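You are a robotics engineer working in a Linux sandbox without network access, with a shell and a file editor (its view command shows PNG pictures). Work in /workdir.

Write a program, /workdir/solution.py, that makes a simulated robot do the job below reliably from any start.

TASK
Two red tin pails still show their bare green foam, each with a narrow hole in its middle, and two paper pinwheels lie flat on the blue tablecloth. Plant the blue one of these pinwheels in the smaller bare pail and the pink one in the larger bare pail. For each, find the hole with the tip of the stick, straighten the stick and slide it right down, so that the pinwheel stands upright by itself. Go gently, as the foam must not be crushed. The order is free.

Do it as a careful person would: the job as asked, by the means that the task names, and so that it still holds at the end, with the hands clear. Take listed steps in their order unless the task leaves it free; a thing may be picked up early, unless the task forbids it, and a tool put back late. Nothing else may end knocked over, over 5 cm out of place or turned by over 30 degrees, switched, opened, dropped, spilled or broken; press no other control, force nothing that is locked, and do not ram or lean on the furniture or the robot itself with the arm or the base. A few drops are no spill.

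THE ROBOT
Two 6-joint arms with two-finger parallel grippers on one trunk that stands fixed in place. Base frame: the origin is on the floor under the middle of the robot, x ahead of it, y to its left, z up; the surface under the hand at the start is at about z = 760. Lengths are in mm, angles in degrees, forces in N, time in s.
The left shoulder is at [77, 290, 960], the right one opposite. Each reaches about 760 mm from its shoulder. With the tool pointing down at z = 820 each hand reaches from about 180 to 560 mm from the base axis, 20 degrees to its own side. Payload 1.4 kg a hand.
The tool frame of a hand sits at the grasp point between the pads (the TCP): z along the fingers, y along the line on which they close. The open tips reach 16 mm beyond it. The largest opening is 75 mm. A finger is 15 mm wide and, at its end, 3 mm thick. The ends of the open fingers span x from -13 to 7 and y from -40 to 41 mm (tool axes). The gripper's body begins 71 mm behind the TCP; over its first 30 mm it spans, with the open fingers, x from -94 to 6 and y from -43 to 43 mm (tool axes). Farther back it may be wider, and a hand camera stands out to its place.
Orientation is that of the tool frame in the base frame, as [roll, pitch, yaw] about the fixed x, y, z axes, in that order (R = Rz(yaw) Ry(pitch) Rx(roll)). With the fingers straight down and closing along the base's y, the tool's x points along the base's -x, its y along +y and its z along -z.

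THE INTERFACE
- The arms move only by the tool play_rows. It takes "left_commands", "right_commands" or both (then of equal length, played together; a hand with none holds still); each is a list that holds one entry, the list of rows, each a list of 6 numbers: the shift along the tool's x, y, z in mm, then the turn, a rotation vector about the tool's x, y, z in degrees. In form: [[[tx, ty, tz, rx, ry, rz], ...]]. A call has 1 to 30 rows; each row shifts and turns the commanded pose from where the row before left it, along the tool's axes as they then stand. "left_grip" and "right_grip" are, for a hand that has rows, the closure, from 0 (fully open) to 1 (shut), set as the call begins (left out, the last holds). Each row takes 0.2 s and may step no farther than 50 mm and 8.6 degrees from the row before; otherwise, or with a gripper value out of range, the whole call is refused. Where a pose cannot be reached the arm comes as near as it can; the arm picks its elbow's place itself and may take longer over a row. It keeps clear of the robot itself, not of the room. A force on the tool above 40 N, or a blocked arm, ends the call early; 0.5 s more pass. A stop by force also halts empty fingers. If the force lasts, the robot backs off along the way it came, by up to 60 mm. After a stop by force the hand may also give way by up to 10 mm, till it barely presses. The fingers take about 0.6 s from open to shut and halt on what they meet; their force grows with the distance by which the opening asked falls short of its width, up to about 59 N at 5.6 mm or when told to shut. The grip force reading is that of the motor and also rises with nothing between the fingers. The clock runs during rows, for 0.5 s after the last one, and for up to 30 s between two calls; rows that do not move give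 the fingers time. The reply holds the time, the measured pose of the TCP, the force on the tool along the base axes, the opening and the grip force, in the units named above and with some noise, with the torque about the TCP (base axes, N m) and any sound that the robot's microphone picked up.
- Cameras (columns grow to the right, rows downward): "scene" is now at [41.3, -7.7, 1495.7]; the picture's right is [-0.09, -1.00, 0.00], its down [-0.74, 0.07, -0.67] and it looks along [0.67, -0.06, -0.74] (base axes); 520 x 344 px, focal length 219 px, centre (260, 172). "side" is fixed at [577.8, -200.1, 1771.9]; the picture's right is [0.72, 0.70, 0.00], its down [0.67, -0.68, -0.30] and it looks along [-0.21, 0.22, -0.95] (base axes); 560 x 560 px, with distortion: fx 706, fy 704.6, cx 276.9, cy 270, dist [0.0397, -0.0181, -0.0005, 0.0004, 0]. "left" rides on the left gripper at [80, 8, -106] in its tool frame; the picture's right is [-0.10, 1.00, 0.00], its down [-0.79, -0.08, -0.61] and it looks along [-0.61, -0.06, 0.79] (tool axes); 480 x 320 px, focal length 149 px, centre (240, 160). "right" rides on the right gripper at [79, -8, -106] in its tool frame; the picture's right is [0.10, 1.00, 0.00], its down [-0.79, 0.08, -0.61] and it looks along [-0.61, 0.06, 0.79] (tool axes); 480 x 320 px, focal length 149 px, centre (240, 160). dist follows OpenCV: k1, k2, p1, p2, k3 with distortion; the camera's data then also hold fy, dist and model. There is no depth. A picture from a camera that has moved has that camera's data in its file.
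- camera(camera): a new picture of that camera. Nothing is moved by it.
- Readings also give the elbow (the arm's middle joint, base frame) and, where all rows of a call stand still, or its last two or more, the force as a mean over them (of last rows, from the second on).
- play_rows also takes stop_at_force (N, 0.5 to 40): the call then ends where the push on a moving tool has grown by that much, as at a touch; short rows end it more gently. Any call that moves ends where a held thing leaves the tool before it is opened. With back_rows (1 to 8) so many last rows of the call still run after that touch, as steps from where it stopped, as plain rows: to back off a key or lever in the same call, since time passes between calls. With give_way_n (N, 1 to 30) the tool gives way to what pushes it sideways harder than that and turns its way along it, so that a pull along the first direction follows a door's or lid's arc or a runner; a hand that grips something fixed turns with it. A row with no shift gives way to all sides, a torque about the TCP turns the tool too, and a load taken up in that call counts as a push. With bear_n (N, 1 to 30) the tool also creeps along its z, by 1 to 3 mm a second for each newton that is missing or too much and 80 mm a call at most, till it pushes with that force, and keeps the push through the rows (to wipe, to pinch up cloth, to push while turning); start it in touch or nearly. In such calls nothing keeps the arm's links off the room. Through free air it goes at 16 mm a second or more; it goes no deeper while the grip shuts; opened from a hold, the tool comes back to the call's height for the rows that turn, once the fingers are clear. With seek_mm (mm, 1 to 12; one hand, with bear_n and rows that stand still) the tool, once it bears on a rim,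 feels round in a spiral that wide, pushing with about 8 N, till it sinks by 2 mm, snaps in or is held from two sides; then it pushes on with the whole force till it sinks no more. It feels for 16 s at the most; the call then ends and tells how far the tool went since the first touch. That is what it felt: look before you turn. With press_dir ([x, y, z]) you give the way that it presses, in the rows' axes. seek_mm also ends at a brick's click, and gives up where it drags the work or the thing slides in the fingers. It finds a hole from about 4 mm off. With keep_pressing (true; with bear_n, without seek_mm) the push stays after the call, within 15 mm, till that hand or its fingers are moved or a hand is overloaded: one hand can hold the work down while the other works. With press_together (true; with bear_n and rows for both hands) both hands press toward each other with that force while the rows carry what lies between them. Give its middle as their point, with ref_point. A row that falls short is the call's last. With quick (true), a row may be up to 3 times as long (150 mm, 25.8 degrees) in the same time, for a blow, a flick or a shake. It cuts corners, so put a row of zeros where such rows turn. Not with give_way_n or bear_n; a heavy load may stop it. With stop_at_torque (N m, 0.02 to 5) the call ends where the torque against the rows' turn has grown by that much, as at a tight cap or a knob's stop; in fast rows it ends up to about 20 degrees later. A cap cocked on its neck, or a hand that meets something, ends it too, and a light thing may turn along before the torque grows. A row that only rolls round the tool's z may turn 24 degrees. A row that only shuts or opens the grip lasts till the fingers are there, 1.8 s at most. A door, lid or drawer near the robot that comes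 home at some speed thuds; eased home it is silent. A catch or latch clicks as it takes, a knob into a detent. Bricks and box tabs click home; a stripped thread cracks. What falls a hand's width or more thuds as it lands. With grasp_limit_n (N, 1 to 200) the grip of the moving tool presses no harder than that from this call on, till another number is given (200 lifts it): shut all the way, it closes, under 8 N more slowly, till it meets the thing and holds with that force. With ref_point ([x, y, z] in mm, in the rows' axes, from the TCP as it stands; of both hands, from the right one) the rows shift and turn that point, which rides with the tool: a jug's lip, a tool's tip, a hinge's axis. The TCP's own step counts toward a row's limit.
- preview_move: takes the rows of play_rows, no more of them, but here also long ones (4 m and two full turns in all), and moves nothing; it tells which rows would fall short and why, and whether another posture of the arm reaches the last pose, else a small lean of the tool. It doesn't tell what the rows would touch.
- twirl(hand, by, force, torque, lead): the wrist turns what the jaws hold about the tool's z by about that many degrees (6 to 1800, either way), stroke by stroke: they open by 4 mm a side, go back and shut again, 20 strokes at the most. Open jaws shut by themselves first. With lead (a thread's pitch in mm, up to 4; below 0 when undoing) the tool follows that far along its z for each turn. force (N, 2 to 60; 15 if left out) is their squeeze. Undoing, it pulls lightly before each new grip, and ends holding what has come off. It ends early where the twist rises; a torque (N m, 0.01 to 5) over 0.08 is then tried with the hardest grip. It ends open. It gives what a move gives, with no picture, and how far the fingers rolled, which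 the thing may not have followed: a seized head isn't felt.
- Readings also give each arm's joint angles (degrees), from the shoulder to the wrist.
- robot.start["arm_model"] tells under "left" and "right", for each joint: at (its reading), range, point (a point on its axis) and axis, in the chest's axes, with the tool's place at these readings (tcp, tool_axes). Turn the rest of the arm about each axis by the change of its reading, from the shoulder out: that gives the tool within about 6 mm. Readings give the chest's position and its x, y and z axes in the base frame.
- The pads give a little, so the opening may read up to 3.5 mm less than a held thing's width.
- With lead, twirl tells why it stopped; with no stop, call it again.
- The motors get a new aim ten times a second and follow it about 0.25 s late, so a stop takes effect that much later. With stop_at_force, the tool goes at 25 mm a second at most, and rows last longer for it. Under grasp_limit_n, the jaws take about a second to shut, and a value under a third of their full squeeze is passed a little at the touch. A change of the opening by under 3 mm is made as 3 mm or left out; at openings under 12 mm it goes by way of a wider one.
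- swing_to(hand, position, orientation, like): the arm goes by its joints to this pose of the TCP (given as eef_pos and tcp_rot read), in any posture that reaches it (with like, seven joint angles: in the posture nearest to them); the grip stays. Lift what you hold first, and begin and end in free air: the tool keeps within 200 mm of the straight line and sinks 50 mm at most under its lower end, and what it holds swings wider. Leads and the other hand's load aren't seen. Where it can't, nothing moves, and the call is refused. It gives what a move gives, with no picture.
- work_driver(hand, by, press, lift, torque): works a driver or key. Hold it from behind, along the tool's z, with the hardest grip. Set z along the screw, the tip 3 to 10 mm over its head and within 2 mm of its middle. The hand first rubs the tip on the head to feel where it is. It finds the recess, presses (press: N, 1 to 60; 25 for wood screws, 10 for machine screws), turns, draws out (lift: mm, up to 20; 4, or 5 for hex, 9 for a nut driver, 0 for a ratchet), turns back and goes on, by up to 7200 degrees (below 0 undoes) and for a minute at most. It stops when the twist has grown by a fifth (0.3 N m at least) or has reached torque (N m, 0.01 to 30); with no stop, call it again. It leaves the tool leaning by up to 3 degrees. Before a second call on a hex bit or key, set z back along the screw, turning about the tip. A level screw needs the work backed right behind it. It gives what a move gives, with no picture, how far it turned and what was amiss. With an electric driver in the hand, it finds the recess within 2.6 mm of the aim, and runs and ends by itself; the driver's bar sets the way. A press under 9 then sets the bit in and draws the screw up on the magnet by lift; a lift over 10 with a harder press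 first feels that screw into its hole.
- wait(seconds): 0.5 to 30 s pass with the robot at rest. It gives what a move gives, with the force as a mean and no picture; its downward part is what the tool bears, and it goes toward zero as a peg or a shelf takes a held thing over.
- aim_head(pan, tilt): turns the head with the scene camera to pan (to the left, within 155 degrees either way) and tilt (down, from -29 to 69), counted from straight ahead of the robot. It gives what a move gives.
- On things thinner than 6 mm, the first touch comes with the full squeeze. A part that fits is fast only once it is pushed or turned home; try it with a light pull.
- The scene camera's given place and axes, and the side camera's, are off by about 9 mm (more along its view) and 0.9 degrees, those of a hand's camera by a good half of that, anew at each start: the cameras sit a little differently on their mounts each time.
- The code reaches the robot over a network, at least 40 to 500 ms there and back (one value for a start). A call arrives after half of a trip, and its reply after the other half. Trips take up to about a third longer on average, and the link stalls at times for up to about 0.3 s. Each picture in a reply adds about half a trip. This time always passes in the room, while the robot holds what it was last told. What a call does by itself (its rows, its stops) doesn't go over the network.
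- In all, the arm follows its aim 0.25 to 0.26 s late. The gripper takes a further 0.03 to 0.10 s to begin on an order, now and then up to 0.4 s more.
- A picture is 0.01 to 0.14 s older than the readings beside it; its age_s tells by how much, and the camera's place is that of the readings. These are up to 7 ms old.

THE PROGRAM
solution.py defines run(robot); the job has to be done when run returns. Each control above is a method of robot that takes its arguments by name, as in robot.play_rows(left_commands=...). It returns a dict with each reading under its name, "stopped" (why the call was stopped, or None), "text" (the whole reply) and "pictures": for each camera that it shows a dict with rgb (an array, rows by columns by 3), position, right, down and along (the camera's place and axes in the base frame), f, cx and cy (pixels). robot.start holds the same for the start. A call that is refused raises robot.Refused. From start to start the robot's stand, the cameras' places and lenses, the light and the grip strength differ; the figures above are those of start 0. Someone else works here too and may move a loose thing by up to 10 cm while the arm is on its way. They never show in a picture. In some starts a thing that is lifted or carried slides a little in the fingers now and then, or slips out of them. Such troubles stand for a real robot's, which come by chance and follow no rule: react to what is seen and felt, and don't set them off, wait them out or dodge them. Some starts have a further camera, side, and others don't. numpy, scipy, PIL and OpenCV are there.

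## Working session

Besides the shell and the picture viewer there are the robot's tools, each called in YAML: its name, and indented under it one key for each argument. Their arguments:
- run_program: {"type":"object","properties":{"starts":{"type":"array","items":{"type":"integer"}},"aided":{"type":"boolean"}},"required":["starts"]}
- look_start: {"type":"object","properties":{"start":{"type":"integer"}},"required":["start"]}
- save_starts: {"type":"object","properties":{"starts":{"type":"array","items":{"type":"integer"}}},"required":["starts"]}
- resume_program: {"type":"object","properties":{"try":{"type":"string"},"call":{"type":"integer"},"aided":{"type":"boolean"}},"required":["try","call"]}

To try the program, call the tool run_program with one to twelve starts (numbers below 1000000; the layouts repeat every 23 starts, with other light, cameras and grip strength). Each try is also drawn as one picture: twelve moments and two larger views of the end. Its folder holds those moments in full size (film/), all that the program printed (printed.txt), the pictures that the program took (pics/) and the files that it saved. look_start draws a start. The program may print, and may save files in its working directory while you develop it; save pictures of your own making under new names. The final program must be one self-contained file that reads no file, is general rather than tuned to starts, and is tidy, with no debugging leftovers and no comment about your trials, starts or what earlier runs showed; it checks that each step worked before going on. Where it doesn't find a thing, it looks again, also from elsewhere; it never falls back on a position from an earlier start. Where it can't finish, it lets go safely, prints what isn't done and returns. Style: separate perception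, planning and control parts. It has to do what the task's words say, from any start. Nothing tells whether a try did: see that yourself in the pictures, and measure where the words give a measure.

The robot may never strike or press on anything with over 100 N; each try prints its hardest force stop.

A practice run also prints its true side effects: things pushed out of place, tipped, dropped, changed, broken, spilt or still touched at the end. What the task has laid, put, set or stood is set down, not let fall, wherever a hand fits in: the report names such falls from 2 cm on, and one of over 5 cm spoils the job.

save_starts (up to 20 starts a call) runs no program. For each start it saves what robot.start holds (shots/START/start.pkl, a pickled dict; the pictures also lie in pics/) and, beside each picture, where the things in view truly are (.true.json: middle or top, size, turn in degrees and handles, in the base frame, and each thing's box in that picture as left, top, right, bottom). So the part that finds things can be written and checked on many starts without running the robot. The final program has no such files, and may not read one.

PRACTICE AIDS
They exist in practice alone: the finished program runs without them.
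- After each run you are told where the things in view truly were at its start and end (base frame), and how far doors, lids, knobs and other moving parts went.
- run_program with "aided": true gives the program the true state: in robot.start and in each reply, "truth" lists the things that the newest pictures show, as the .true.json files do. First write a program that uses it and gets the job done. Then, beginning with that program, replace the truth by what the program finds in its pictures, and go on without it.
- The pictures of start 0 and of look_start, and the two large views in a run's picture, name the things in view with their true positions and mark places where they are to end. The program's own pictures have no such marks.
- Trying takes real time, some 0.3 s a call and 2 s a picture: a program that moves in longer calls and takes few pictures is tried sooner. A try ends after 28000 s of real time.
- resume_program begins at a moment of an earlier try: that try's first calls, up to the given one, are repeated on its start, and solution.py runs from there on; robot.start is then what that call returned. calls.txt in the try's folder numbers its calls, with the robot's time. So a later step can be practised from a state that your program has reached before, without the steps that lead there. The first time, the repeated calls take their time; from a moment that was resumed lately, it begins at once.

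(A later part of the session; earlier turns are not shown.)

```bash
cd /workdir && cat src/p1_perception.py
```

```text
# ======================================================================================
# Perception
# ======================================================================================

class View:
    """One picture with its camera's place and axes (columns: right, down, along)."""

    def __init__(self, rgb, p, R, focal, centre):
        self.rgb, self.p, self.R, self.focal, self.centre = rgb, p, R, focal, centre
        self.size = np.array(rgb.shape[1::-1])

    @classmethod
    def of(cls, picture):
        return cls(np.asarray(picture["rgb"], np.float32), np.array(picture["position"], float),
                   frame(picture["along"], picture["right"]), float(picture["f"]),
                   np.array([picture["cx"], picture["cy"]]) - 0.5)

    def placed(self, p, R):
        return View(self.rgb, p, R, self.focal, self.centre)

    def depth(self, points):
        return (points - self.p) @ self.R[:, 2]

    def project(self, points):
        local = (points - self.p) @ self.R
        return self.centre + self.focal * local[..., :2] / np.maximum(local[..., 2:], 1.0)

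    def rays(self, pixels):
        flat = (np.asarray(pixels, float) - self.centre) / self.focal
        return np.concatenate([flat, np.ones_like(flat[..., :1])], axis=-1) @ self.R.T

    def on_level(self, pixels, height):
        rays = self.rays(pixels)
        return self.p + rays * (height - self.p[2]) / np.minimum(rays[..., 2:], -0.02)

    def shows(self, pixels, margin=0.0):
        return np.all((pixels >= margin) & (pixels <= self.size - 1 - margin), axis=-1)

    def beyond_circle(self, pixels, centre, radius):
        """By how many pixels each pixel lies outside the picture of a level circle."""
        steps = np.array([[0, 0], [0.1, 0], [0, 0.1]])[:, None]
        reach = norm(self.on_level(pixels + steps, centre[2]) - centre)
        return 0.1 * (reach[0] - radius) / (np.hypot(*(reach[1:] - reach[0])) + 1e-9)


def blur(image, sigma):
    return cv2.GaussianBlur(image, (0, 0), sigma)


def sample(image, pixels, order=1):
    if image.ndim == 3:
        return np.stack([sample(image[..., c], pixels, order) for c in range(3)], axis=-1)
    return ndimage.map_coordinates(image, [pixels[..., 1], pixels[..., 0]], order=order,
                                   mode="nearest")


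def peak(values, positions):
    """Where each row of values is greatest, to a fraction of the step between positions."""
    i = np.clip(values.argmax(axis=1), 1, values.shape[1] - 2)
    a, b, c = (values[np.arange(len(values)), i + k] for k in (-1, 0, 1))
    shift = np.clip(0.5 * (a - c) / np.minimum(a - 2 * b + c, -1e-9), -1, 1)
    return positions[i] + shift * (positions[1] - positions[0])


def is_red(rgb):
    return (rgb[..., 0] > 1.4 * rgb[..., 1] + 1) & (rgb[..., 0] > 1.4 * rgb[..., 2])


def is_green(rgb):
    return 0.9 * rgb[..., 1] - 1.5 > np.maximum(rgb[..., 0], rgb[..., 2])


def is_cloth(rgb):
    return (rgb[..., 2] > 2.2 * rgb[..., 0]) & (rgb[..., 2] > 1.15 * rgb[..., 1])


# ---------------------------------------------------------------------------- pails

@dataclass
class Foam:
    """A foam's mouth as one view shows it; the view is turned so that the foam lies level."""
    view: View
    mouth: np.ndarray
    misfit: float

    def local_view(self):
        """The view, placed relative to the mouth."""
        return self.view.placed(self.view.p - self.mouth, self.view.R)


def foam_outlines(view):
    """For each green patch, the points of its edge where it borders on the red of a pail.

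    Pieces that only a stick in front of them parts count as one patch.
    """
    smooth = blur(view.rgb, 1.0)
    mask = ndimage.binary_opening(is_green(smooth), iterations=2)
    between = cv2.morphologyEx(mask.astype(np.uint8), cv2.MORPH_CLOSE, np.ones((21, 21))) > 0
    labels, _ = ndimage.label(mask | between & ~is_red(smooth))
    contrast = blur(view.rgb[..., 1] - 0.3 * view.rgb[..., 0], 0.6)
    steps = np.arange(-3, 3.6, 0.25)
    outlines = []
    for label in np.flatnonzero(np.bincount(labels[mask]) > 120):
        patch = ndimage.binary_fill_holes(labels == label).astype(np.uint8)
        contours, _ = cv2.findContours(patch, cv2.RETR_EXTERNAL, cv2.CHAIN_APPROX_NONE)
        edge = max(contours, key=len)[:, 0].astype(float)
        soft = blur(patch.astype(np.float32), 2.5)
        out = -unit(np.stack([sample(slope, edge) for slope in np.gradient(soft)[::-1]], axis=1))
        keep = view.shows(edge, 3) & is_red(sample(smooth, edge + 3.5 * out))
        keep &= sample(mask, edge, order=0)
        if keep.sum() < 25:
            continue
        edge, out = edge[keep], out[keep]
        profile = sample(contrast, edge[:, None] + steps[:, None] * out[:, None], order=3)
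        outlines.append(edge + peak(-np.gradient(profile, axis=1), steps)[:, None] * out)
    return outlines


def fit_foam(view, kind, outline, hole=None, lean_doubt=5 * DEG, height_doubt=20.0):
    """Fit the foam's round top, part hidden by the pail's rim, to its outline and its hole."""
    height = TABLE + kind.foam_height
    weight = np.sqrt(min(1.0, 40 / len(outline))) / 0.25

    def unpack(x):
        return view.placed(view.p, rotation([x[3], x[4], 0]) @ view.R), x[:3]

    def outline_misfit(x):
        level, mouth = unpack(x)
        rim = mouth + [x[5], x[6], kind.rim_height - kind.foam_height - 2]
        return np.maximum(level.beyond_circle(outline, mouth, kind.foam_radius),
                          level.beyond_circle(outline, rim, kind.rim_radius - 4))

    def misfit(x):
        level, mouth = unpack(x)
        edge = outline_misfit(x)
        parts = [weight * edge / (1 + (edge / 0.7) ** 2) ** 0.25,
                 [(x[2] - height) / height_doubt], x[3:5] / lean_doubt, x[5:] / 3]
        if hole is not None:
            parts.append((level.project(mouth) - hole) / 0.1)
        return np.concatenate(parts)

    middle = view.on_level(outline.mean(axis=0), height)
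    toward = unit(across(view.p - middle, UP))
    fits = [least_squares(misfit, np.r_[middle + shift * kind.foam_radius * toward, np.zeros(4)],
                          x_scale=[1, 1, 1, 0.01, 0.01, 1, 1], max_nfev=40) for shift in (0, 0.7)]
    best = min(fits, key=lambda fit: fit.cost).x
    return Foam(*unpack(best), np.percentile(np.abs(outline_misfit(best)), 75))


def hole_in(foam):
    """The middle of the dark spot in the foam, if enough of it is in sight."""
    view = foam.view
    expected = view.project(foam.mouth)
    scale = view.focal / view.depth(foam.mouth)
    reach = int(1.6 * HOLE_RADIUS * scale + 3)
    search = reach + int(8 * scale)
    grid = np.moveaxis(np.mgrid[-search:search + 1, -search:search + 1], 0, -1)[..., ::-1]
    pixels = grid + np.round(expected)
    inside = view.shows(pixels)
    rgb = sample(view.rgb, pixels)
    soft = blur(rgb, 0.8)
    on_foam = inside & is_green(soft)
    if on_foam.mean() < 0.25:
        return None
    level = np.median(soft[on_foam], axis=0)
    pale = soft[..., 0] + soft[..., 2] > 1.35 * (level[0] + level[2]) + 6
    rim = is_red(soft) & (soft[..., 0] > level[0])
    valid = inside & ~ndimage.binary_dilation(pale | rim, iterations=2)
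    dark = np.where(valid, blur(rgb[..., 1], max(0.8, 1.5 * scale)), np.inf)
    darkest = pixels[np.unravel_index(dark.argmin(), dark.shape)]
    near = valid & (norm(pixels - darkest) <= reach)
    if near.sum() < 20:
        return None
    points, green = pixels[near], rgb[near][:, 1] / max(level[1], 1.0)

    def cover(x, where):
        centre = view.on_level(x[:2], foam.mouth[2])
        return 0.5 - 0.5 * np.tanh(view.beyond_circle(where, centre, HOLE_RADIUS) / x[2])

    def misfit(x):
        return (x[4] + (points - darkest) @ x[5:]) * (1 - x[3] * cover(x, points)) - green

    fit = least_squares(misfit, np.r_[darkest + 0.05, 1.2, 0.8, 1, 0, 0], max_nfev=30,
                        bounds=([-np.inf] * 2 + [0.5, 0] + [-np.inf] * 3,
                                [np.inf] * 2 + [2.5, 1.2] + [np.inf] * 3)).x
    whole = cover(fit, pixels.reshape(-1, 2)).sum()
    if fit[3] < 0.45 or cover(fit, points).sum() < 0.55 * whole:
        return None
    return fit[:2]


def survey_pails(view):
    """The mouth of each bare pail in a picture from afar."""
    found = {}
    for outline, kind in product(foam_outlines(view), (SMALL, LARGE)):
        if view.rays(outline.mean(axis=0))[2] > -0.3:
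            continue
        foam = fit_foam(view, kind, outline, lean_doubt=0.1 * DEG, height_doubt=1.0)
        off_level = abs(foam.mouth[2] - TABLE - kind.foam_height)
        if foam.misfit < 1.2 and off_level < 12 and len(outline) > 50:
            if kind not in found or foam.misfit < found[kind].misfit:
                found[kind] = foam
    return {kind: foam.mouth for kind, foam in found.items()}


def locate_foam(view, kind, expected, within=140.0):
    """The foam of the pail near an expected place, seen from close by."""
    def distance(outline):
        return angle_between(view.rays(outline.mean(axis=0)), expected - view.p)

    for outline in sorted(foam_outlines(view), key=distance)[:2]:
        if view.rays(outline.mean(axis=0))[2] > -0.1:
            continue
        foam = fit_foam(view, kind, outline)
        hole = hole_in(foam)
        if hole is not None:
            exact = fit_foam(view, kind, outline, hole)
            if exact.misfit < foam.misfit + 0.3 and norm(exact.mouth - foam.mouth) < 25:
                foam = exact
        if foam.misfit < 1.0 and norm(foam.mouth - expected) < within:
            return foam
    return None


# ---------------------------------------------------------------------------- sticks

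@dataclass
class Trace:
    """A stick in a picture: two pixels on its axis, the first at its visible lower end."""
    ends: np.ndarray
    tip_seen: bool
    cover: float        # share of the expected length that stands out clearly

    def plane(self, view):
        return unit(np.cross(*view.rays(self.ends)))


def plainness(rgb):
    """From 0 to 1, how well each pixel could be the white of a stick, lit or shaded."""
    rgb = blur(rgb, 0.4)
    low, high, mean = rgb.min(axis=2), rgb.max(axis=2) + 1, rgb.mean(axis=2)
    neutral = 2 - 12 * np.abs(rgb[..., 1] - mean) / (mean + 5)
    pale = (low / high - 0.25) / 0.15
    light = np.percentile(low, 90)
    lit = (low - 0.05 * light) / 8
    thin = 6 * cv2.morphologyEx(low, cv2.MORPH_TOPHAT, np.ones((5, 5))) / light - 0.5
    return np.clip(np.maximum(np.minimum(np.minimum(neutral, pale), lit), thin), 0, 1)


def telling(step, tint):
    """A step in colour with its change of brightness played down, as shade makes one too."""
    return 0.05 * step + 0.95 * across(step, tint)


class Strip:
    """The band of a picture in which a stick is expected, by rows along it and offsets across."""

    def __init__(self, view, pixels, depths, on_cloth):
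        self.on_cloth = on_cloth        # if so, a stick is paler than what lies on both its sides
        self.view, self.origin, self.way = view, pixels[0], unit(pixels[-1] - pixels[0])
        self.side = np.array([-self.way[1], self.way[0]])
        self.marks = norm(pixels - self.origin)
        self.rows = np.arange(0, self.marks[-1])
        self.share = self.rows / self.rows[-1] - 0.5
        self.scale = np.interp(self.rows, self.marks, view.focal / depths)
        slant = (self.origin - view.centre) @ self.side / view.focal
        self.half = STICK_RADIUS * self.scale * np.hypot(1, slant)
        self.white = blur(view.rgb.min(axis=2), 0.5)
        self.plain = plainness(view.rgb)

    def pixels(self, rows, offsets):
        return self.origin + rows[..., None] * self.way + offsets[..., None] * self.side

    def read(self, image, offsets):
        return sample(image, self.pixels(self.rows, offsets))

    def votes(self, offsets):
        """How much, from 0 to 1, each row looks like a stick at these offsets."""
        if self.on_cloth:
            beside = [self.read(self.white, offsets + sign * (self.half + 2)) for sign in (-1, 1)]
            white = self.read(self.white, offsets)
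            paler = np.clip((white - np.maximum(*beside)) / (0.4 * white + 5), 0, 1)
            return paler * self.read(self.plain, offsets)
        votes = 0.0
        for sign in (-1, 1):
            inside, outside = (offsets + sign * np.maximum(self.half + k, 0) for k in (-1.5, 1.5))
            inner = self.read(self.view.rgb, inside)
            step = self.read(self.view.rgb, outside) - inner
            contrast = np.sqrt(dot(telling(step, unit(inner)), step)) / (0.06 * norm(inner) + 12)
            votes = votes + np.minimum(contrast, 1) * self.read(self.plain, inside) / 2
        return votes * self.read(self.plain, offsets)

    def best_line(self, doubt):
        """Offsets of the straight line that gathers the most votes."""
        reach = doubt * self.scale.max() + 2
        offsets = np.arange(-reach, reach, 0.5)
        votes = self.votes(offsets[:, None] + 0 * self.rows) ** 2
        best, line = -1.0, None
        steepest = min(0.35 * self.rows[-1], 2 * reach)
        for slope in np.arange(-1, 1.001, 1 / len(self.rows)) * steepest:
            moved = np.arange(len(offsets))[:, None] + np.round(2 * slope * self.share).astype(int)
            score = np.take_along_axis(votes, np.clip(moved, 0, len(offsets) - 1), 0).sum(axis=1)
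            if score.max() > best:
                best, line = score.max(), offsets[score.argmax()] + slope * self.share
        return line

    def centred(self, line, used):
        """Move a line till both edges of the stick are equally far from it."""
        def colour(offsets):
            return sum(self.read(self.view.rgb, offsets + k) for k in (-0.5, 0.5))[..., used, :] / 2

        signs = np.array([[-1.0], [1.0]])
        terms = np.stack(np.broadcast_arrays(1.0, self.share[used], signs), axis=-1).reshape(-1, 3)
        tint, widen = unit(colour(line) + 1e-3), 0.0
        for _ in range(10):
            edge = line + signs * (self.half + widen)
            inner = colour(edge - signs * np.minimum(self.half, 2.2))
            step = ndimage.uniform_filter1d(colour(edge + 2.7 * signs) - inner, 3, axis=1)
            contrast = dot(telling(step, tint), step) + 1
            outside = np.clip(dot(telling(step, tint), colour(edge) - inner) / contrast, -0.2, 1.2)
            shift = (2.4 * signs * (0.5 - outside)).ravel()
            weight = np.minimum(contrast.ravel(), 600) / 600 / (1 + (shift / 0.6) ** 2)
            fit = np.linalg.solve(terms.T * weight @ terms + np.diag([0.1, 0.02, 2.0]),
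                                  terms.T * weight @ shift - [0, 0, 2.0 * widen])
            line, widen = line + fit[0] + fit[1] * self.share, widen + fit[2]
        return line

    def end_near(self, line, row):
        """The row, to a fraction, at which the pale line begins."""
        rows = row + np.arange(-4, 3.1, 0.25)
        offsets = np.polyval(np.polyfit(self.rows, line, 1), rows)[:, None]
        pixels = self.pixels(rows[:, None], offsets + np.array([-0.3, 0, 0.3]) * self.half[row])
        return peak(np.gradient(sample(self.white, pixels, 3).mean(axis=1))[None], rows)[0]


def trace_stick(view, stick, length, doubt, on_cloth=False):
    """Find the lowest part of a stick within some mm of where it is expected."""
    stations = np.arange(-doubt - 12, length, 1.0)
    points = stick.at(stations)
    pixels, depths = view.project(points), view.depth(points)
    keep = (depths > 30) & view.shows(pixels, 0.5)
    if keep.sum() < 25 or norm(pixels[keep][-1] - pixels[keep][0]) < 15:
        return None
    strip = Strip(view, pixels[keep], depths[keep], on_cloth)
    line = strip.best_line(doubt)
    votes = strip.votes(line)
    first = int(np.cumsum((votes - 0.3)[::-1])[::-1].argmax())
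    good = (votes > 0.4) & (strip.rows > first + strip.half)
    if good.sum() < 10:
        return None
    line = strip.centred(line, good)
    rows = np.array([strip.end_near(line, first), strip.rows[good][-1]])
    ends = strip.pixels(rows, np.polyval(np.polyfit(strip.rows, line, 1), rows))
    expected = np.sum(np.interp(strip.rows, strip.marks, stations[keep]) > 0)
    return Trace(ends, bool(first >= 2 and view.shows(ends[0], 2.5)), good.sum() / max(expected, 1))


def stick_at_rest(view, kind, ends, slope=LYING_SLOPE):
    """The stick with its tip on the cloth and a given slope that a line in a picture shows."""
    tip = view.on_level(ends[0], TABLE + STICK_RADIUS)
    far = view.on_level(ends[1], tip[2])
    for _ in range(6):
        far = view.on_level(ends[1], tip[2] + np.tan(slope) * norm((far - tip)[:2]))
    axis = unit(far - tip)
    return Stick(kind, tip, axis, unit(across(-UP, axis)))


def lying_stick(view, expected, doubt, longer=0.0):
    """A lying stick seen from close by, or None; it may be some mm longer than expected."""
    trace = trace_stick(view, expected.moved(-longer * expected.axis), 150 + longer, doubt,
                        on_cloth=True)
    if trace is None or not trace.tip_seen or trace.cover < 0.25:
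        return None
    end, far = trace.ends
    way = unit(far - end)
    behind_pail = is_red(sample(view.rgb, end - np.outer([3, 5], way))).any()
    if behind_pail and (end - view.project(expected.at(12.0))) @ way > 0:
        end = end + way * ((view.project(expected.tip) - end) @ way)
    return stick_at_rest(view, expected.kind, [end, far])


def white_balanced(rgb):
    """The picture without its colour cast, and with its palest things at a level of 200."""
    low = rgb.min(axis=2)
    light = np.percentile(low, 90)
    pale = rgb[low >= light]
    return 200 * rgb / (light * np.median(pale / pale.mean(axis=1, keepdims=True), axis=0))


def likeness(view, colours, stick):
    """How well a picture bears out a pinwheel: paper of its colour round the hub, cloth beyond."""
    sideways = np.cross(stick.axis, stick.facing)
    angles = np.r_[-140:141:20] * DEG
    ring = np.outer(np.cos(angles), stick.axis) + np.outer(np.sin(angles), sideways)
    hub = stick.at(stick.kind.length - HUB_INSET) + 0.6 * VANE_OFFSET * stick.facing
    pixels = view.project(hub + np.concatenate([24 * ring, 42 * ring]))
    red, green, blue = sample(colours, pixels).T
    if stick.kind is PINK:
        paper = (red > 1.14 * green) & (red < 2.4 * green) & (blue > 0.85 * green)
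    else:
        paper = (red < 1.08 * green) & (blue > red) & (blue < 1.8 * red)
    paper = np.mean(paper & (green > 40) & view.shows(pixels))
    beyond = sample(colours, view.project(hub + 1.15 * stick.kind.vane_radius * ring))
    return paper + 0.4 * np.mean(is_cloth(beyond) | is_red(beyond))


def survey_pinwheels(view):
    """Each loose pinwheel in a picture from afar: a thin white line on the cloth, with vanes."""
    white = view.rgb.min(axis=2)
    width = 2 * int(10 * view.focal / (view.p[2] - TABLE)) + 1
    ground = cv2.morphologyEx(white, cv2.MORPH_OPEN, np.ones((max(width, 5),) * 2))
    thin = (white - ground > 0.5 * white) & (white - ground > 0.25 * np.percentile(white, 90))
    colours = white_balanced(blur(view.rgb, 0.8))
    lines = cv2.HoughLinesP(thin.astype(np.uint8), 1, DEG, 12, minLineLength=14, maxLineGap=2)
    found = {}
    for line in [] if lines is None else lines.reshape(-1, 2, 2).astype(float):
        way = unit(line[1] - line[0])
        on_line = line[0] + np.outer(np.linspace(0, 1, 12), line[1] - line[0])
        beside = sample(colours, on_line + np.outer([-width, width], [-way[1], way[0]])[:, None])
        too_far = norm(view.on_level(line, TABLE)[:, :2]).max() > WORK_RADIUS
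        if too_far or np.mean(is_cloth(beside) | is_red(beside)) < 0.5:
            continue
        for ends in (line, line[::-1]):
            trace = Trace(ends, False, 0.0)
            for _ in range(2):
                if trace:
                    rough = stick_at_rest(view, PINK, trace.ends)
                    trace = trace_stick(view, rough.moved(-60 * rough.axis), 220, 10, on_cloth=True)
            for kind in (PINK, BLUE) if trace else ():
                stick = stick_at_rest(view, kind, trace.ends)
                score = 0.3 * trace.cover + max(
                    likeness(view, colours, stick.moved(-hidden * stick.axis)) - 0.003 * hidden
                    for hidden in (0, 20, 40))
                if score > max(1.1, found.get(kind, (0,))[0]):
                    found[kind] = (score, stick)
    return {kind: stick for kind, (_, stick) in found.items()}


def stick_in_hand(view, expected):
    """The held stick, in the tool's axes, from a view placed in those; None if it isn't seen.

    One view shows how far the stick has slid along itself.  That it has pivoted under the weight
    of its vanes shows only once the tip has swung out of the picture.
    """
    trace = trace_stick(view, expected, norm(expected.tip) - 25, doubt=20)
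    if trace is None or trace.cover < 0.2:
        return None
    grip = expected.nearest(np.zeros(3))
    if not trace.tip_seen:
        sagged = [expected.turned([0, pivot, 0], grip) for pivot in np.r_[0:45] * DEG]
        first = np.argmin([view.shows(view.project(stick.tip)) for stick in sagged[:-6]])
        return sagged[first + 6] if first else expected
    ends = view.p + np.outer(np.arange(90, 240, 0.5), unit(view.rays(trace.ends[0])))
    best = np.argmin(angle_between(grip - ends, expected.axis))
    axis = unit(grip - ends[best])
    tip = ends[best] + 0.6 * STICK_RADIUS * axis
    return Stick(expected.kind, tip, axis, unit(across(expected.facing, axis)))


def stands_in_hole(view, kind, axis=UP):
    """Whether a view, placed relative to a mouth, shows a stick that rises out of it."""
    trace = trace_stick(view, Stick(kind, np.zeros(3), axis, heading(0.0)), length=70, doubt=12)
    if trace is None or trace.cover < 0.5:
        return False
    plane = trace.plane(view)
    return abs(plane @ view.p) < 8 and abs(plane @ axis) < np.sin(6 * DEG)


def crossing(views, traces, expected):
    """The stick in which the planes seen by two views cross."""
    normals = [trace.plane(view) for view, trace in zip(views, traces)]
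    axis = unit(np.cross(*normals))
    axis *= np.sign(axis @ expected.axis)
    point = np.linalg.solve(np.array(normals + [axis]),
                            [normals[0] @ views[0].p, normals[1] @ views[1].p, 0.0])
    tip = point + axis * ((expected.tip - point) @ axis)
    for view, trace in zip(views, traces):
        if trace.tip_seen:
            ray = unit(view.rays(trace.ends[0]))
            level = across(ray, axis)
            end = view.p + ray * ((point - view.p) @ level) / (level @ level)
            overhang = STICK_RADIUS * abs(ray @ axis) / norm(level)
            tip = point + axis * ((end - point) @ axis + overhang)
            break
    return Stick(expected.kind, tip, axis, unit(across(expected.facing, axis)))


def held_stick(views, tool, load):
    """The stick in a tool's fingers as two views show it, or None; it may have pivoted there."""
    def fit(guess, doubt):
        length = min(80, (tool.p - guess.tip) @ guess.axis - 15)
        traces = [trace_stick(view, guess, length, doubt) for view in views]
        if None in traces or not any(trace.tip_seen for trace in traces):
            return 0.0, guess
        stick = crossing(views, traces, guess)
        if norm(stick.nearest(tool.p) - tool.p) > 28 or not 60 < norm(stick.tip - tool.p) < 170:
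            return 0.0, guess
        return min(trace.cover for trace in traces), stick

    expected, best = tool.carry(load), (0.45, None)
    for pivot in np.array([0, 12, 24, 36, -12, 48]) * DEG:
        guess = expected.turned(pivot * tool.R[:, 1], expected.nearest(tool.p))
        cover, stick = fit(guess, doubt=22)
        if norm(stick.tip - guess.tip) > 8:
            cover, stick = fit(stick, doubt=10)
        if cover > 0.8:
            return stick
        if cover > best[0]:
            best = (cover, stick)
    return best[1]
```

```bash
cd /workdir && cat src/p2b_planning.py; cat dev/x40.py dev/x35.py dev/x34.py dev/foot.py
```

```text
# ---------------------------------------------------------------------------- room to move

def gripper_balls(gap):
    """Balls (x, y, z, radius) that cover a gripper, in the tool's axes; a finger's end is first."""
    y = gap / 2
    half = np.array([[0, y + 2, 9, 9], [-8, y + 6, -12, 13], [-20, y + 8, -34, 20],
                     [-35, y + 8, -58, 26], [-72, 22, -88, 24], [-18, 22, -88, 24]])
    return np.vstack([half, half * [1, -1, 1, 1], [-44, 0, -125, 38], [-44, 0, -165, 40]])


def hand_balls(chain, gap):
    """Balls that cover a gripper, and its camera on a stalk, in the tool's axes."""
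    x, y, z = chain.lens
    stalk = [[5, y, -120, 13], [45, y, -120, 12]]
    return np.vstack([gripper_balls(gap), stalk, [x + 4, y, z - 6, 18]])


def pinwheel_balls(stick, start=0.0):
    """Balls that cover the stick from some way above its tip, and all that the vanes sweep."""
    kind = stick.kind
    shaft = stick.at(np.arange(start + STICK_RADIUS, kind.length, 20.0))
    hub = stick.at(kind.length - HUB_INSET) + VANE_OFFSET * stick.facing
    angles = np.r_[0:360:20] * DEG
    ring = np.outer(np.cos(angles), stick.axis) + np.outer(
        np.sin(angles), np.cross(stick.axis, stick.facing))
    paper = hub + np.vstack([(kind.vane_radius - 14) * ring, 0.55 * kind.vane_radius * ring[::2]])
    return np.vstack([np.c_[shaft, np.full(len(shaft), STICK_RADIUS)],
                      np.c_[paper, np.full(len(paper), 16.0)]])


def placed_balls(p, R, balls):
    """Balls given in the tool's axes, for rows of tool poses."""
    centres = p[:, None] + balls[:, :3] @ R.transpose(0, 2, 1)
    return np.concatenate([centres, np.broadcast_to(balls[:, 3:], centres[..., :1].shape)], axis=-1)


def arm_balls(chain, q, gap, load=None):
    """Balls that cover an arm, and a pinwheel in its hand, for rows of joint angles."""
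    p, R, points, _ = chain.forward(q)
    local = hand_balls(chain, gap)
    if load is not None:
        local = np.vstack([local, pinwheel_balls(load)])
    share = np.linspace(0, 1, 6)[:, None]
    links = np.concatenate([points[:, 2:3] * (1 - share) + points[:, 3:4] * share,
                            points[:, 4:5]], axis=1)
    links = np.concatenate([links, np.full(links.shape[:2] + (1,), 45.0)], axis=-1)
    return np.concatenate([placed_balls(p, R, local), links], axis=1)


def gap_between(balls, others):
    """For rows of balls, the least distance to a set of other balls."""
    centres = balls[..., :3].reshape(-1, 3)
    distance = cdist(centres, others[:, :3]) - others[:, 3]
    return (distance.min(axis=1).reshape(balls.shape[:-1]) - balls[..., 3]).min(axis=-1)


def gap_to_pail(balls, kind, mouth):
    """For rows of balls, the least distance to a pail's wall and its foam."""
    r, z = norm(balls[..., :2] - mouth[:2]), balls[..., 2] - mouth[2] + kind.foam_height
    wall = np.array([kind.rim_radius - kind.foot_radius, kind.rim_height])
    spot = np.stack([r - kind.foot_radius, z], axis=-1)
    to_wall = norm(spot - np.clip(spot @ wall / (wall @ wall), 0, 1)[..., None] * wall)
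    inside = spot[..., 0] * wall[1] < z * wall[0]
    to_foam = np.where(inside, z - kind.foam_height, np.inf)
    return (np.minimum(to_wall, to_foam) - balls[..., 3]).min(axis=-1)


class Table:
    """What is known of the things on the table."""

    def __init__(self):
        self.mouths = {}        # of each pail
        self.lying = {}         # pinwheels on the cloth
        self.planted = {}       # pinwheels in their pails
        self.display = np.inf   # the x at which the baskets and crates behind the pails begin

    def update(self, mouths, lying):
        """Take in what was seen from afar; a planted pinwheel goes where its pail has gone."""
        self.lying = lying
        self.planted = {kind: stick for kind, stick in self.planted.items() if kind not in lying}
        planted = {kind.pail: kind for kind in self.planted}
        for pail, mouth in mouths.items():
            if pail in planted:
                if norm(mouth - self.mouths.get(pail, np.inf)) < 45:
                    continue
                self.planted[planted[pail]].tip = mouth - pail.hole_depth * UP
            self.mouths[pail] = mouth
        if mouths and np.isinf(self.display):
            self.display = max(mouth[0] for mouth in mouths.values()) + 120

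    def clearance(self, balls, but=(), others=()):
        """For rows of balls, the least distance to all things but some, and to other balls."""
        x, z, radius = balls[..., 0], balls[..., 2], balls[..., 3]
        behind = np.minimum(np.maximum(self.display - x, z - TABLE - 100), self.display + 130 - x)
        gaps = [(behind - radius).min(axis=-1)]
        if "cloth" not in but:
            gaps.append((z - TABLE - radius).min(axis=-1))
        gaps += [gap_to_pail(balls, kind, mouth) for kind, mouth in self.mouths.items()
                 if kind not in but]
        things = [pinwheel_balls(stick) for stick in [*self.lying.values(), *self.planted.values()]
                  if stick.kind not in but]
        gaps += [gap_between(balls, thing) for thing in [*things, *others]]
        return np.min(gaps, axis=0)


def rest_pose(chain):
    """Hand down, to its own side and out of the head's view of the table."""
    side = np.sign(chain.points[0][1])
    return Pose(np.array([250.0, 430.0 * side, TABLE + 250]), frame(-UP, [-1.0, 0.0, 0.0]))


def plan_route(chain, table, start, goal, gap, load, others):
    """Joint angles to pass through that keep clear of things, or None."""
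    share = np.linspace(0, 1, 13)[:, None]

    def shortfall(vias):
        first = start + (vias[:, None] - start) * share
        q = np.concatenate([first, vias[:, None] + (goal - vias[:, None]) * share[1:]], axis=1)
        balls = arm_balls(chain, q.reshape(-1, 6), gap, load)
        clear = table.clearance(balls, others=others).reshape(len(vias), -1)
        tool = balls[:, 0, :3].reshape(len(vias), -1, 3)
        travel = norm(np.diff(tool, axis=1, prepend=tool[:, :1])).cumsum(axis=1)
        wanted = np.minimum(clear[:, :1] + 0.15 * travel, clear[:, -1:] + 0.15 * (
            travel[:, -1:] - travel))
        return (np.minimum(wanted - 3, 45) - clear).max(axis=1), travel[:, -1]

    middle = (start + goal) / 2
    if shortfall(middle[None])[0][0] <= 0:
        return [goal]
    random = np.random.default_rng(0)
    for spread in (10, 20, 35):
        vias = start + (goal - start) * random.uniform(0, 1, (150, 1))
        vias += random.normal(size=vias.shape) * spread * DEG
        vias = np.clip(vias, chain.limits[:, 0] + 8 * DEG, chain.limits[:, 1] - 8 * DEG)
        short, length = shortfall(vias)
        cost = np.where(short <= 0, length + 150 * norm(vias - middle), np.inf)
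        if np.isfinite(cost.min()):
            return [vias[cost.argmin()], goal]
    return None


# ---------------------------------------------------------------------------- picking up

GRIP_SLANT = 29 * DEG   # of the fingers toward the tip, so that the hand's camera sees the tip
APPROACH_GAP = 36.0     # between the fingers as they come down


@dataclass
class Grasp:
    side: str
    roll: float         # about the stick
    skew: float         # about the vertical; the fingers, as they shut, turn the stick by as much
    aside: np.ndarray   # so that the fingers, as they shut, draw the stick off the nearest pail

    def taken(self, stick):
        """A lying stick once the fingers have shut on it."""
        return stick.turned(self.skew * UP, stick.grip).moved(self.aside)

    def pose(self, stick, back=0.0):
        """The tool's pose on the stick, or some way back along the fingers."""
        stick = self.taken(stick)
        onto = rotation(self.roll * stick.axis) @ stick.facing
        z = onto * np.cos(GRIP_SLANT) - stick.axis * np.sin(GRIP_SLANT)
        return Pose(stick.grip - back * z, frame(z, -stick.axis))

    def load(self, stick):
        """The stick in the shut fingers, in the tool's axes."""
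        return self.pose(stick).inverse().carry(self.taken(stick))

    def like(self, other):
        return (self.side == other.side and self.skew == other.skew
                and abs(self.roll - other.roll) < 5 * DEG)


def plan_grasp(chains, table, stick, failed):
    """The grasp with the most room to take a lying pinwheel; one like a failed one counts less."""
    nearest = min(table.mouths.values(), key=lambda mouth: norm(mouth - stick.tip))
    sideways = unit(np.cross(stick.axis, UP))
    aside = 3.5 * sideways * np.sign(sideways @ (stick.tip - nearest))
    best = (np.inf, None)
    for side, skew, roll in product(chains, np.r_[-24:25:8] * DEG, np.r_[-30:31:3] * DEG):
        grasp, chain = Grasp(side, roll, skew, aside), chains[side]
        q, room = chain.solve([grasp.pose(stick, back) for back in (0, 40, 80, 120, 160)])
        if room.min() < 2 * DEG:
            continue
        clear = table.clearance(arm_balls(chain, q, APPROACH_GAP), but=("cloth", stick.kind)).min()
        swept = table.clearance(pinwheel_balls(grasp.taken(stick))[None], but=("cloth", stick.kind))
        reach = norm((table.mouths[stick.kind.pail] - chain.points[0])[:2])
        cost = (abs(roll) / DEG + 2 * max(0, 25 - clear) + 4 * max(0, 12 - room.min() / DEG)
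                + 0.2 * reach + 12 * sum(map(grasp.like, failed)))
        if skew:
            cost += 10 + 1.5 * abs(skew) / DEG + 3 * max(0, 10 - swept[0])
        if clear > 2 and cost < best[0]:
            best = (cost, grasp)
    return best[1]


def plan_lift(chain, table, pose, load):
    """Two poses that take a pinwheel off the cloth and out from under the pails' flare."""
    best = (np.inf, [pose.shifted(30 * UP), pose.shifted(160 * UP)])
    for azimuth, length in product(np.r_[0:360:20] * DEG, (0, 25, 50, 75)):
        away = length * heading(azimuth)
        way = [pose.shifted(0.6 * away + 30 * UP), pose.shifted(away + 160 * UP)]
        steps = [pose.shifted((way[0].p - pose.p) * share) for share in (0.5, 1)]
        steps += [way[0].shifted((way[1].p - way[0].p) * share) for share in (0.25, 0.5, 0.75, 1)]
        q, room = chain.solve(steps)
        clear = table.clearance(arm_balls(chain, q, 8, load), but=("cloth",))
        cost = 0.1 * length + np.maximum(0, 25 - clear).sum() + max(0, 8 - room.min() / DEG)
        if room.min() > 0 and cost < best[0]:
            best = (cost, way)
    return best[1]


def plan_set_down(chain, table, load, former):
    """The tool's pose that lays a held pinwheel on the cloth again, or None.

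    It goes near where it lay, and hardly nearer to the table's edge.
    """
    hub = former.at(former.kind.length - HUB_INSET)
    best = (np.inf, None)
    for turn, x, y in product(np.r_[-18:19:6] * DEG, (-12, 0, 25, 50), np.r_[-60:61:20]):
        laid = former.turned(turn * UP, hub).moved(np.array([x, y, 0]))
        R = frame(laid.axis, laid.facing) @ frame(load.axis, load.facing).T
        pose = Pose(laid.tip - R @ load.tip, R)
        q, room = chain.solve([pose.shifted(above * UP) for above in (0, 50, 100, 150)])
        if room.min() < 2 * DEG or laid.tip[0] < min(former.tip[0] - 12, hub[0] - 45):
            continue
        clear = table.clearance(arm_balls(chain, q, APPROACH_GAP, load), but=("cloth",)).min()
        cost = (0.15 * np.hypot(x, y) + 0.5 * abs(turn) / DEG + max(0, 30 - clear)
                + max(0, 20 - room.min() / DEG))
        if clear > 0 and cost < best[0]:
            best = (cost, pose)
    return best[1]


# ---------------------------------------------------------------------------- planting

STAGES = ((150.0, 85.0), (55.0, 52.0), (8.0, 26.0))    # tip short of the mouth, and above it
ENTRY_LEAN = 6 * DEG    # of the stick, away from the arm, so that the tip's edge dips in first
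RUN_IN = 45.0           # height over the mouth from which the tip comes down at it
# A tip that is pressed on the foam slides, so it is to land short of the mouth.  Places for one
# touch after another, along the way that it slides and across it:
LANDINGS = np.array([[-2.0, 0.0], [-2.0, 0.0], [-2.4, 0.0], [-2.2, 0.5], [-2.2, -0.5], [-1.6, 0.0]])
LEAST_SLANT = 17 * DEG  # of the fingers to the stick, for the hand's camera to pass the rim
LAST_DROP = 16.0        # the stick may be let go this far above the hole's bottom at the most


@dataclass
class Sighting:
    """A held stick as seen relative to the mouth of its hole, and what the arm read meanwhile."""
    stick: Stick
    pose: Pose
    mouth: np.ndarray       # where the arm's readings put it

    def aim(self, tip, axis=UP):
        """The tool's pose that gives the stick a direction and its tip a place by the mouth."""
        turned = self.pose.turned(np.cross(self.stick.axis, axis), self.mouth + self.stick.tip)
        return turned.shifted(tip - self.stick.tip)


def slide_way(chain, pose):
    """The way a pressed tip slides (outward and along the fingers), and the way across that."""
    way = unit(chain.outward(pose) + unit(across(pose.R[:, 2], UP)))
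    return np.array([way, np.cross(UP, way)])


def landing_of(track):
    """Of a pressed tip's track: how far along it landed, and how far aside it passed the mouth."""
    landed = track[np.argmax(track[:, 2] < 1.0):]
    return np.array([landed[0, 0], landed[np.argmin(np.abs(landed[:, 0] + 0.5)), 1]])


def entry_axis(chain, seen):
    """The stick's direction as its tip meets the foam: leaning as far as the arm's reach allows."""
    axes = [unit(UP + lean * chain.outward(seen.pose)) for lean in np.linspace(ENTRY_LEAN, -DEG, 8)]
    room = chain.solve([seen.aim(RUN_IN * UP, axis) for axis in axes])[1]
    return axes[np.argmax(room >= min(6 * DEG, room.max()))]


def upright_pose(load, tip, yaw):
    """The tool's pose that holds a stick upright on a point, the fingers pointing along yaw."""
    R = frame(UP, heading(yaw)) @ frame(load.axis, np.array([0.0, 0.0, 1.0])).T
    return Pose(tip - R @ load.tip, R)


def stage_pose(load, mouth, yaw, stage):
    short, above = stage
    return upright_pose(load, mouth - short * heading(yaw) + above * UP, yaw)


def clear_of_stick(pose):
    """Where an opened hand goes from an upright stick: back, and up over the pail's rim."""
    return pose.shifted(85 * UP - 65 * unit(across(pose.R[:, 2], UP)))


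def watch_poses(chain, mouth):
    """Tool poses within reach whose camera has a mouth in the clear part of its picture."""
    azimuth, elevation, distance, right, down, roll = (v.ravel() for v in np.meshgrid(
        np.r_[90:271:10] * DEG, np.r_[32, 40, 48] * DEG, [175.0, 200.0, 230.0, 265.0],
        [-0.7, -0.5, -0.3, 0.3, 0.5, 0.7], [-0.55, -0.35], np.r_[0:360:20] * DEG))
    sight = -heading(azimuth) * np.cos(elevation)[:, None] - np.outer(np.sin(elevation), UP)
    ray = unit(np.stack([right, down, np.ones_like(down)], axis=1))
    outer = frame(sight, apply(rotation(sight * roll[:, None]), across(UP, sight)))
    lens_axes = outer @ frame(ray, np.array([0.0, 1.0, 0.0])).transpose(0, 2, 1)
    R = lens_axes @ chain.lens_axes.T
    p = mouth - sight * distance[:, None] - R @ chain.lens
    q, room = chain.inverse(p, R)
    top = ray * distance[:, None] + 70 * lens_axes[:, 2]
    top = top[:, :2] / top[:, 2:]
    margin = (np.arctan(chain.lens_reach) - np.arctan(np.abs(top))).min(axis=1) / DEG
    cost = (0.12 * distance + 25 * (1 + lens_axes[:, 2, 2]) + np.maximum(0, 15 - room / DEG)
            + 2 * np.maximum(0, 10 - margin))
    keep = (room > 7 * DEG) & (margin > 4) & (top[:, 1] < 0.9 * np.abs(top[:, 0]) - 0.1)
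    return q[keep], azimuth[keep], cost[keep]


@dataclass
class Planting:
    yaw: float              # of the holding hand's fingers
    watch: np.ndarray       # joint angles of the watching arm
    cost: float


def plan_planting(holder, watcher, table, load):
    """How one hand holds the pinwheel over its pail, and from where the other one watches."""
    kind = load.kind
    mouth = table.mouths[kind.pail]
    watch, azimuth, watch_cost = watch_poses(watcher, mouth)
    watch_balls = arm_balls(watcher, watch, 0)
    watch_clear = table.clearance(watch_balls)
    best = None
    for yaw in np.r_[-70:71:10] * DEG:
        heights = [*STAGES, (0.0, RUN_IN), (0.0, 5.0), (0.0, -kind.pail.hole_depth)]
        poses = [stage_pose(load, mouth, yaw, stage) for stage in heights]
        q, room = holder.solve(poses + [clear_of_stick(poses[-1])])
        balls = arm_balls(holder, q[:-1], 8, load)
        clear = table.clearance(balls, but=(kind.pail, "cloth")).min()
        if room.min() < 0 or clear < 0:
            continue
        cost = 0.5 * max(0, 60 - clear) + 1.5 * max(0, 25 - room.min() / DEG)
        cost += 0.05 * abs(yaw) / DEG + 0.3 * max(0, abs(q[-2, 4] / DEG - 90) - 35)
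        standing = pinwheel_balls(poses[-1].carry(load))[None]
        for pail, other in table.mouths.items():
            if pail is not kind.pail and not table.planted:
                nearest = (norm(standing[..., :2] - other[:2]) - standing[..., 3]).min()
                cost += 0.15 * max(0, 200 - nearest)
        apart = np.abs(np.sin(azimuth - yaw))
        hopeful = np.flatnonzero((apart > 0.7) & (watch_clear > 30))
        if not len(hopeful):
            continue
        clear = np.minimum(gap_between(watch_balls[hopeful], balls.reshape(-1, 4)),
                           watch_clear[hopeful])
        total = cost + watch_cost[hopeful] + 50 * (1 - apart[hopeful]) + np.maximum(0, 55 - clear)
        total[clear < 30] = np.inf
        if total.min() < (best.cost if best else np.inf):
            best = Planting(yaw, watch[hopeful[total.argmin()]], total.min())
    return best


def depth_in_reach(load):
    """How deep a held stick can go into its hole before the gripper nears the rim or the foam."""
    tool, pail = upright_pose(load, np.zeros(3), 0.0), load.kind.pail
    drops = np.arange(0.0, 180.0)
    balls = placed_balls(tool.p - np.outer(drops, UP), np.tile(tool.R, (len(drops), 1, 1)),
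                         gripper_balls(2 * STICK_RADIUS))
    return min(drops[np.argmax(gap_to_pail(balls, pail, np.zeros(3)) < 3)], pail.hole_depth)


def fit_to_plant(chain, load):
    """Whether a stick is held with its tip in the hand's sight, and can go right down."""
    _, down, along = (load.tip - chain.lens) @ chain.lens_axes
    return (-down / along < chain.lens_reach[1] and -load.axis[2] > np.sin(LEAST_SLANT)
            and depth_in_reach(load) >= load.kind.pail.hole_depth - LAST_DROP)




def run(robot):
    import pickle
    log = pickle.load(open('/workdir/runs/041_start6217/log.pkl', 'rb'))
    def look(tag):
        r = robot.camera(camera='scene')
        for t in r['truth']:
            n = t['name']
            if n == 'floral foam block': n += ' big' if t['size'][0] > 150 else ' small'
            KNOWN[n] = t
        n, v, f = NAMES[PINK]
        try:
            c = np.array(KNOWN[n]['centre']); ax = np.array(KNOWN[v]['axis']); u = unit(np.array(KNOWN[v]['pivot']) - 11 * ax - c); u = unit(across(u, unit(ax)))
            print(tag, 'tip', (c - 155 * u).round(), 'hub', KNOWN[v]['pivot'], 'axis', u.round(2), 'facing', ax.round(2))
        except KeyError: print(tag, 'unseen')
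        robot.camera(camera='left')
    look('held')
    for n in range(58, 61):
        name, kw = log[n][:2]
        if name != 'play_rows': break
        rows = kw['left_commands'][0]
        for i in range(0, len(rows), 8):
            r = robot.play_rows(**{**kw, 'left_commands': [rows[i:i + 8]]}); look(f"{n}.{i} {r['left_eef_pos']} {r['left_opening']}")

FORCED = set()
_b = Job.bring
def _bring(self, holder):
    if holder.load.kind not in FORCED:
        raise Misheld('forced')
    _b(self, holder)
Job.bring = _bring
_sd = Job.set_down
def _set(self, holder):
    kind = holder.load.kind; FORCED.add(kind); holder.look(); note('SET', held(holder))
    _sd(self, holder); want = self.table.lying[kind]; holder.look()
    n, v, f = NAMES[kind]; c = np.array(KNOWN[n]['centre']); ax = np.array(KNOWN[v]['axis']); u = unit(np.array(KNOWN[v]['pivot']) - 11 * ax - c)
    note('SET off', (c - want.at(kind.length / 2)).round(), 'turn', float(angle_about(UP, want.axis, u) / DEG))
Job.set_down = _set

FRESH = '032_start2008'
_j = Job.__init__
def _fresh(self, robot):
    old = pickle.load(open(f'/workdir/runs/{FRESH}/log.pkl', 'rb'))[0][2]
    robot.start = {**old, **{k: v for k, v in robot.start.items() if k.startswith(('left_', 'right_'))}}
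    _j(self, robot)
Job.__init__ = _fresh


import pickle, traceback
np.set_printoptions(precision=2, suppress=True, linewidth=250)
KNOWN, LOG, LINES, CLOCK = {}, [], [], [0, 0]
NAMES = {PINK: ('medium pink pinwheel', 'left medium pinwheel vanes', 'floral foam block big'), BLUE: ('small blue pinwheel', 'right small pinwheel vanes', 'floral foam block small')}
def note(*a):
    import re
    t = ' '.join(f'{x:.2f}' if isinstance(x, float) else str(x) for x in a)
    LINES.append(f'{CLOCK[0]:3d} ' + re.sub(r'\s+', ' ', t.replace('array', '').replace('np.float64', '')))
def truth(kind):
    try:
        n, v, f = NAMES[kind]; c = np.array(KNOWN[n]['centre']); ax = np.array(KNOWN[v]['axis']); u = unit(np.array(KNOWN[v]['pivot']) - 11 * ax - c); u = unit(across(u, unit(ax)))
        m = np.r_[KNOWN[f]['centre'][:2], KNOWN[f]['foot_top_z'][1]]
        return f"T {(c - u * kind.length / 2 - m).round(1)} {(u[:2] / DEG).round(1)} m{m} {KNOWN[f]['tilt']}"
    except KeyError:
        return ''
def held(arm):
    l = arm.load; out = f"L {-l.tip @ l.axis:.1f} s {np.arcsin(-l.axis[2]) / DEG:.1f} g {l.at(-l.tip @ l.axis).round(1)} gap {arm.gap}"
    try:
        n, v, f = NAMES[l.kind]; c = np.array(KNOWN[n]['centre']); ax = np.array(KNOWN[v]['axis']); u = unit(np.array(KNOWN[v]['pivot']) - 11 * ax - c); u = unit(across(u, unit(ax)))
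        t = arm.pose.inverse().carry(Stick(l.kind, c - u * l.kind.length / 2, u, ax))
        out += f" | TL {-t.tip @ t.axis:.1f} s {np.arcsin(-t.axis[2]) / DEG:.1f} g {t.at(-t.tip @ t.axis).round(1)}"
    except KeyError: pass
    return out
class Hook(BaseException): pass
JOBS = []
_init = Job.__init__
def _keep(self, robot): JOBS.append(self); _init(self, robot)
Job.__init__ = _keep
class Recorder:
    def __init__(s, robot):
        s.robot, s.start, s.Refused, s.old = robot, robot.start, robot.Refused, []
        if 'REPLAY' in globals():
            s.old = pickle.load(open(f'/workdir/runs/{REPLAY[0]}/log.pkl', 'rb'))[:REPLAY[1] + 1]
            s.start = s.old.pop(0)[2]
        s.armed = 'experiment' in globals()
        s.take('start', {}, s.start)
    def take(s, name, kw, r):
        for t in r.get('truth', []):
            n = t['name']
            if n == 'floral foam block': n += ' big' if t['size'][0] > 150 else ' small'
            KNOWN[n] = t
        LOG.append((name, kw, r, {k: KNOWN[k] for k in sum(NAMES.values(), ()) if k in KNOWN}))
        if r.get('stopped') or 'short' in r.get('text', '') or 'sound' in r.get('text', ''): note('TEXT', [l for l in r['text'].split('\n') if not l.startswith(('left_', 'right_', 'chest', 'head'))][:6])
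    def __getattr__(s, name):
        def call(**kw):
            if s.old:
                old = s.old.pop(0); assert old[0] == name, (old[0], name); r = old[2]
                if not s.old: LINES.clear()
            elif s.armed:
                s.armed = False; raise Hook()
            else: r = getattr(s.robot, name)(**kw)
            CLOCK[0] += 1; s.take(name, kw, r); return r
        return call
main = run
def run(robot):
    try:
        try: main(Recorder(robot))
        except Hook: experiment(JOBS[-1])
    except Exception:
        note('CRASH', traceback.format_exc()[-700:])
    finally:
        pickle.dump(LOG, open('log.pkl', 'wb')); open('notes.txt', 'w').write('\n'.join(LINES) + '\n')
        print('\n'.join(l[:110] for l in LINES if 'CRASH' in l)[-600:])
```

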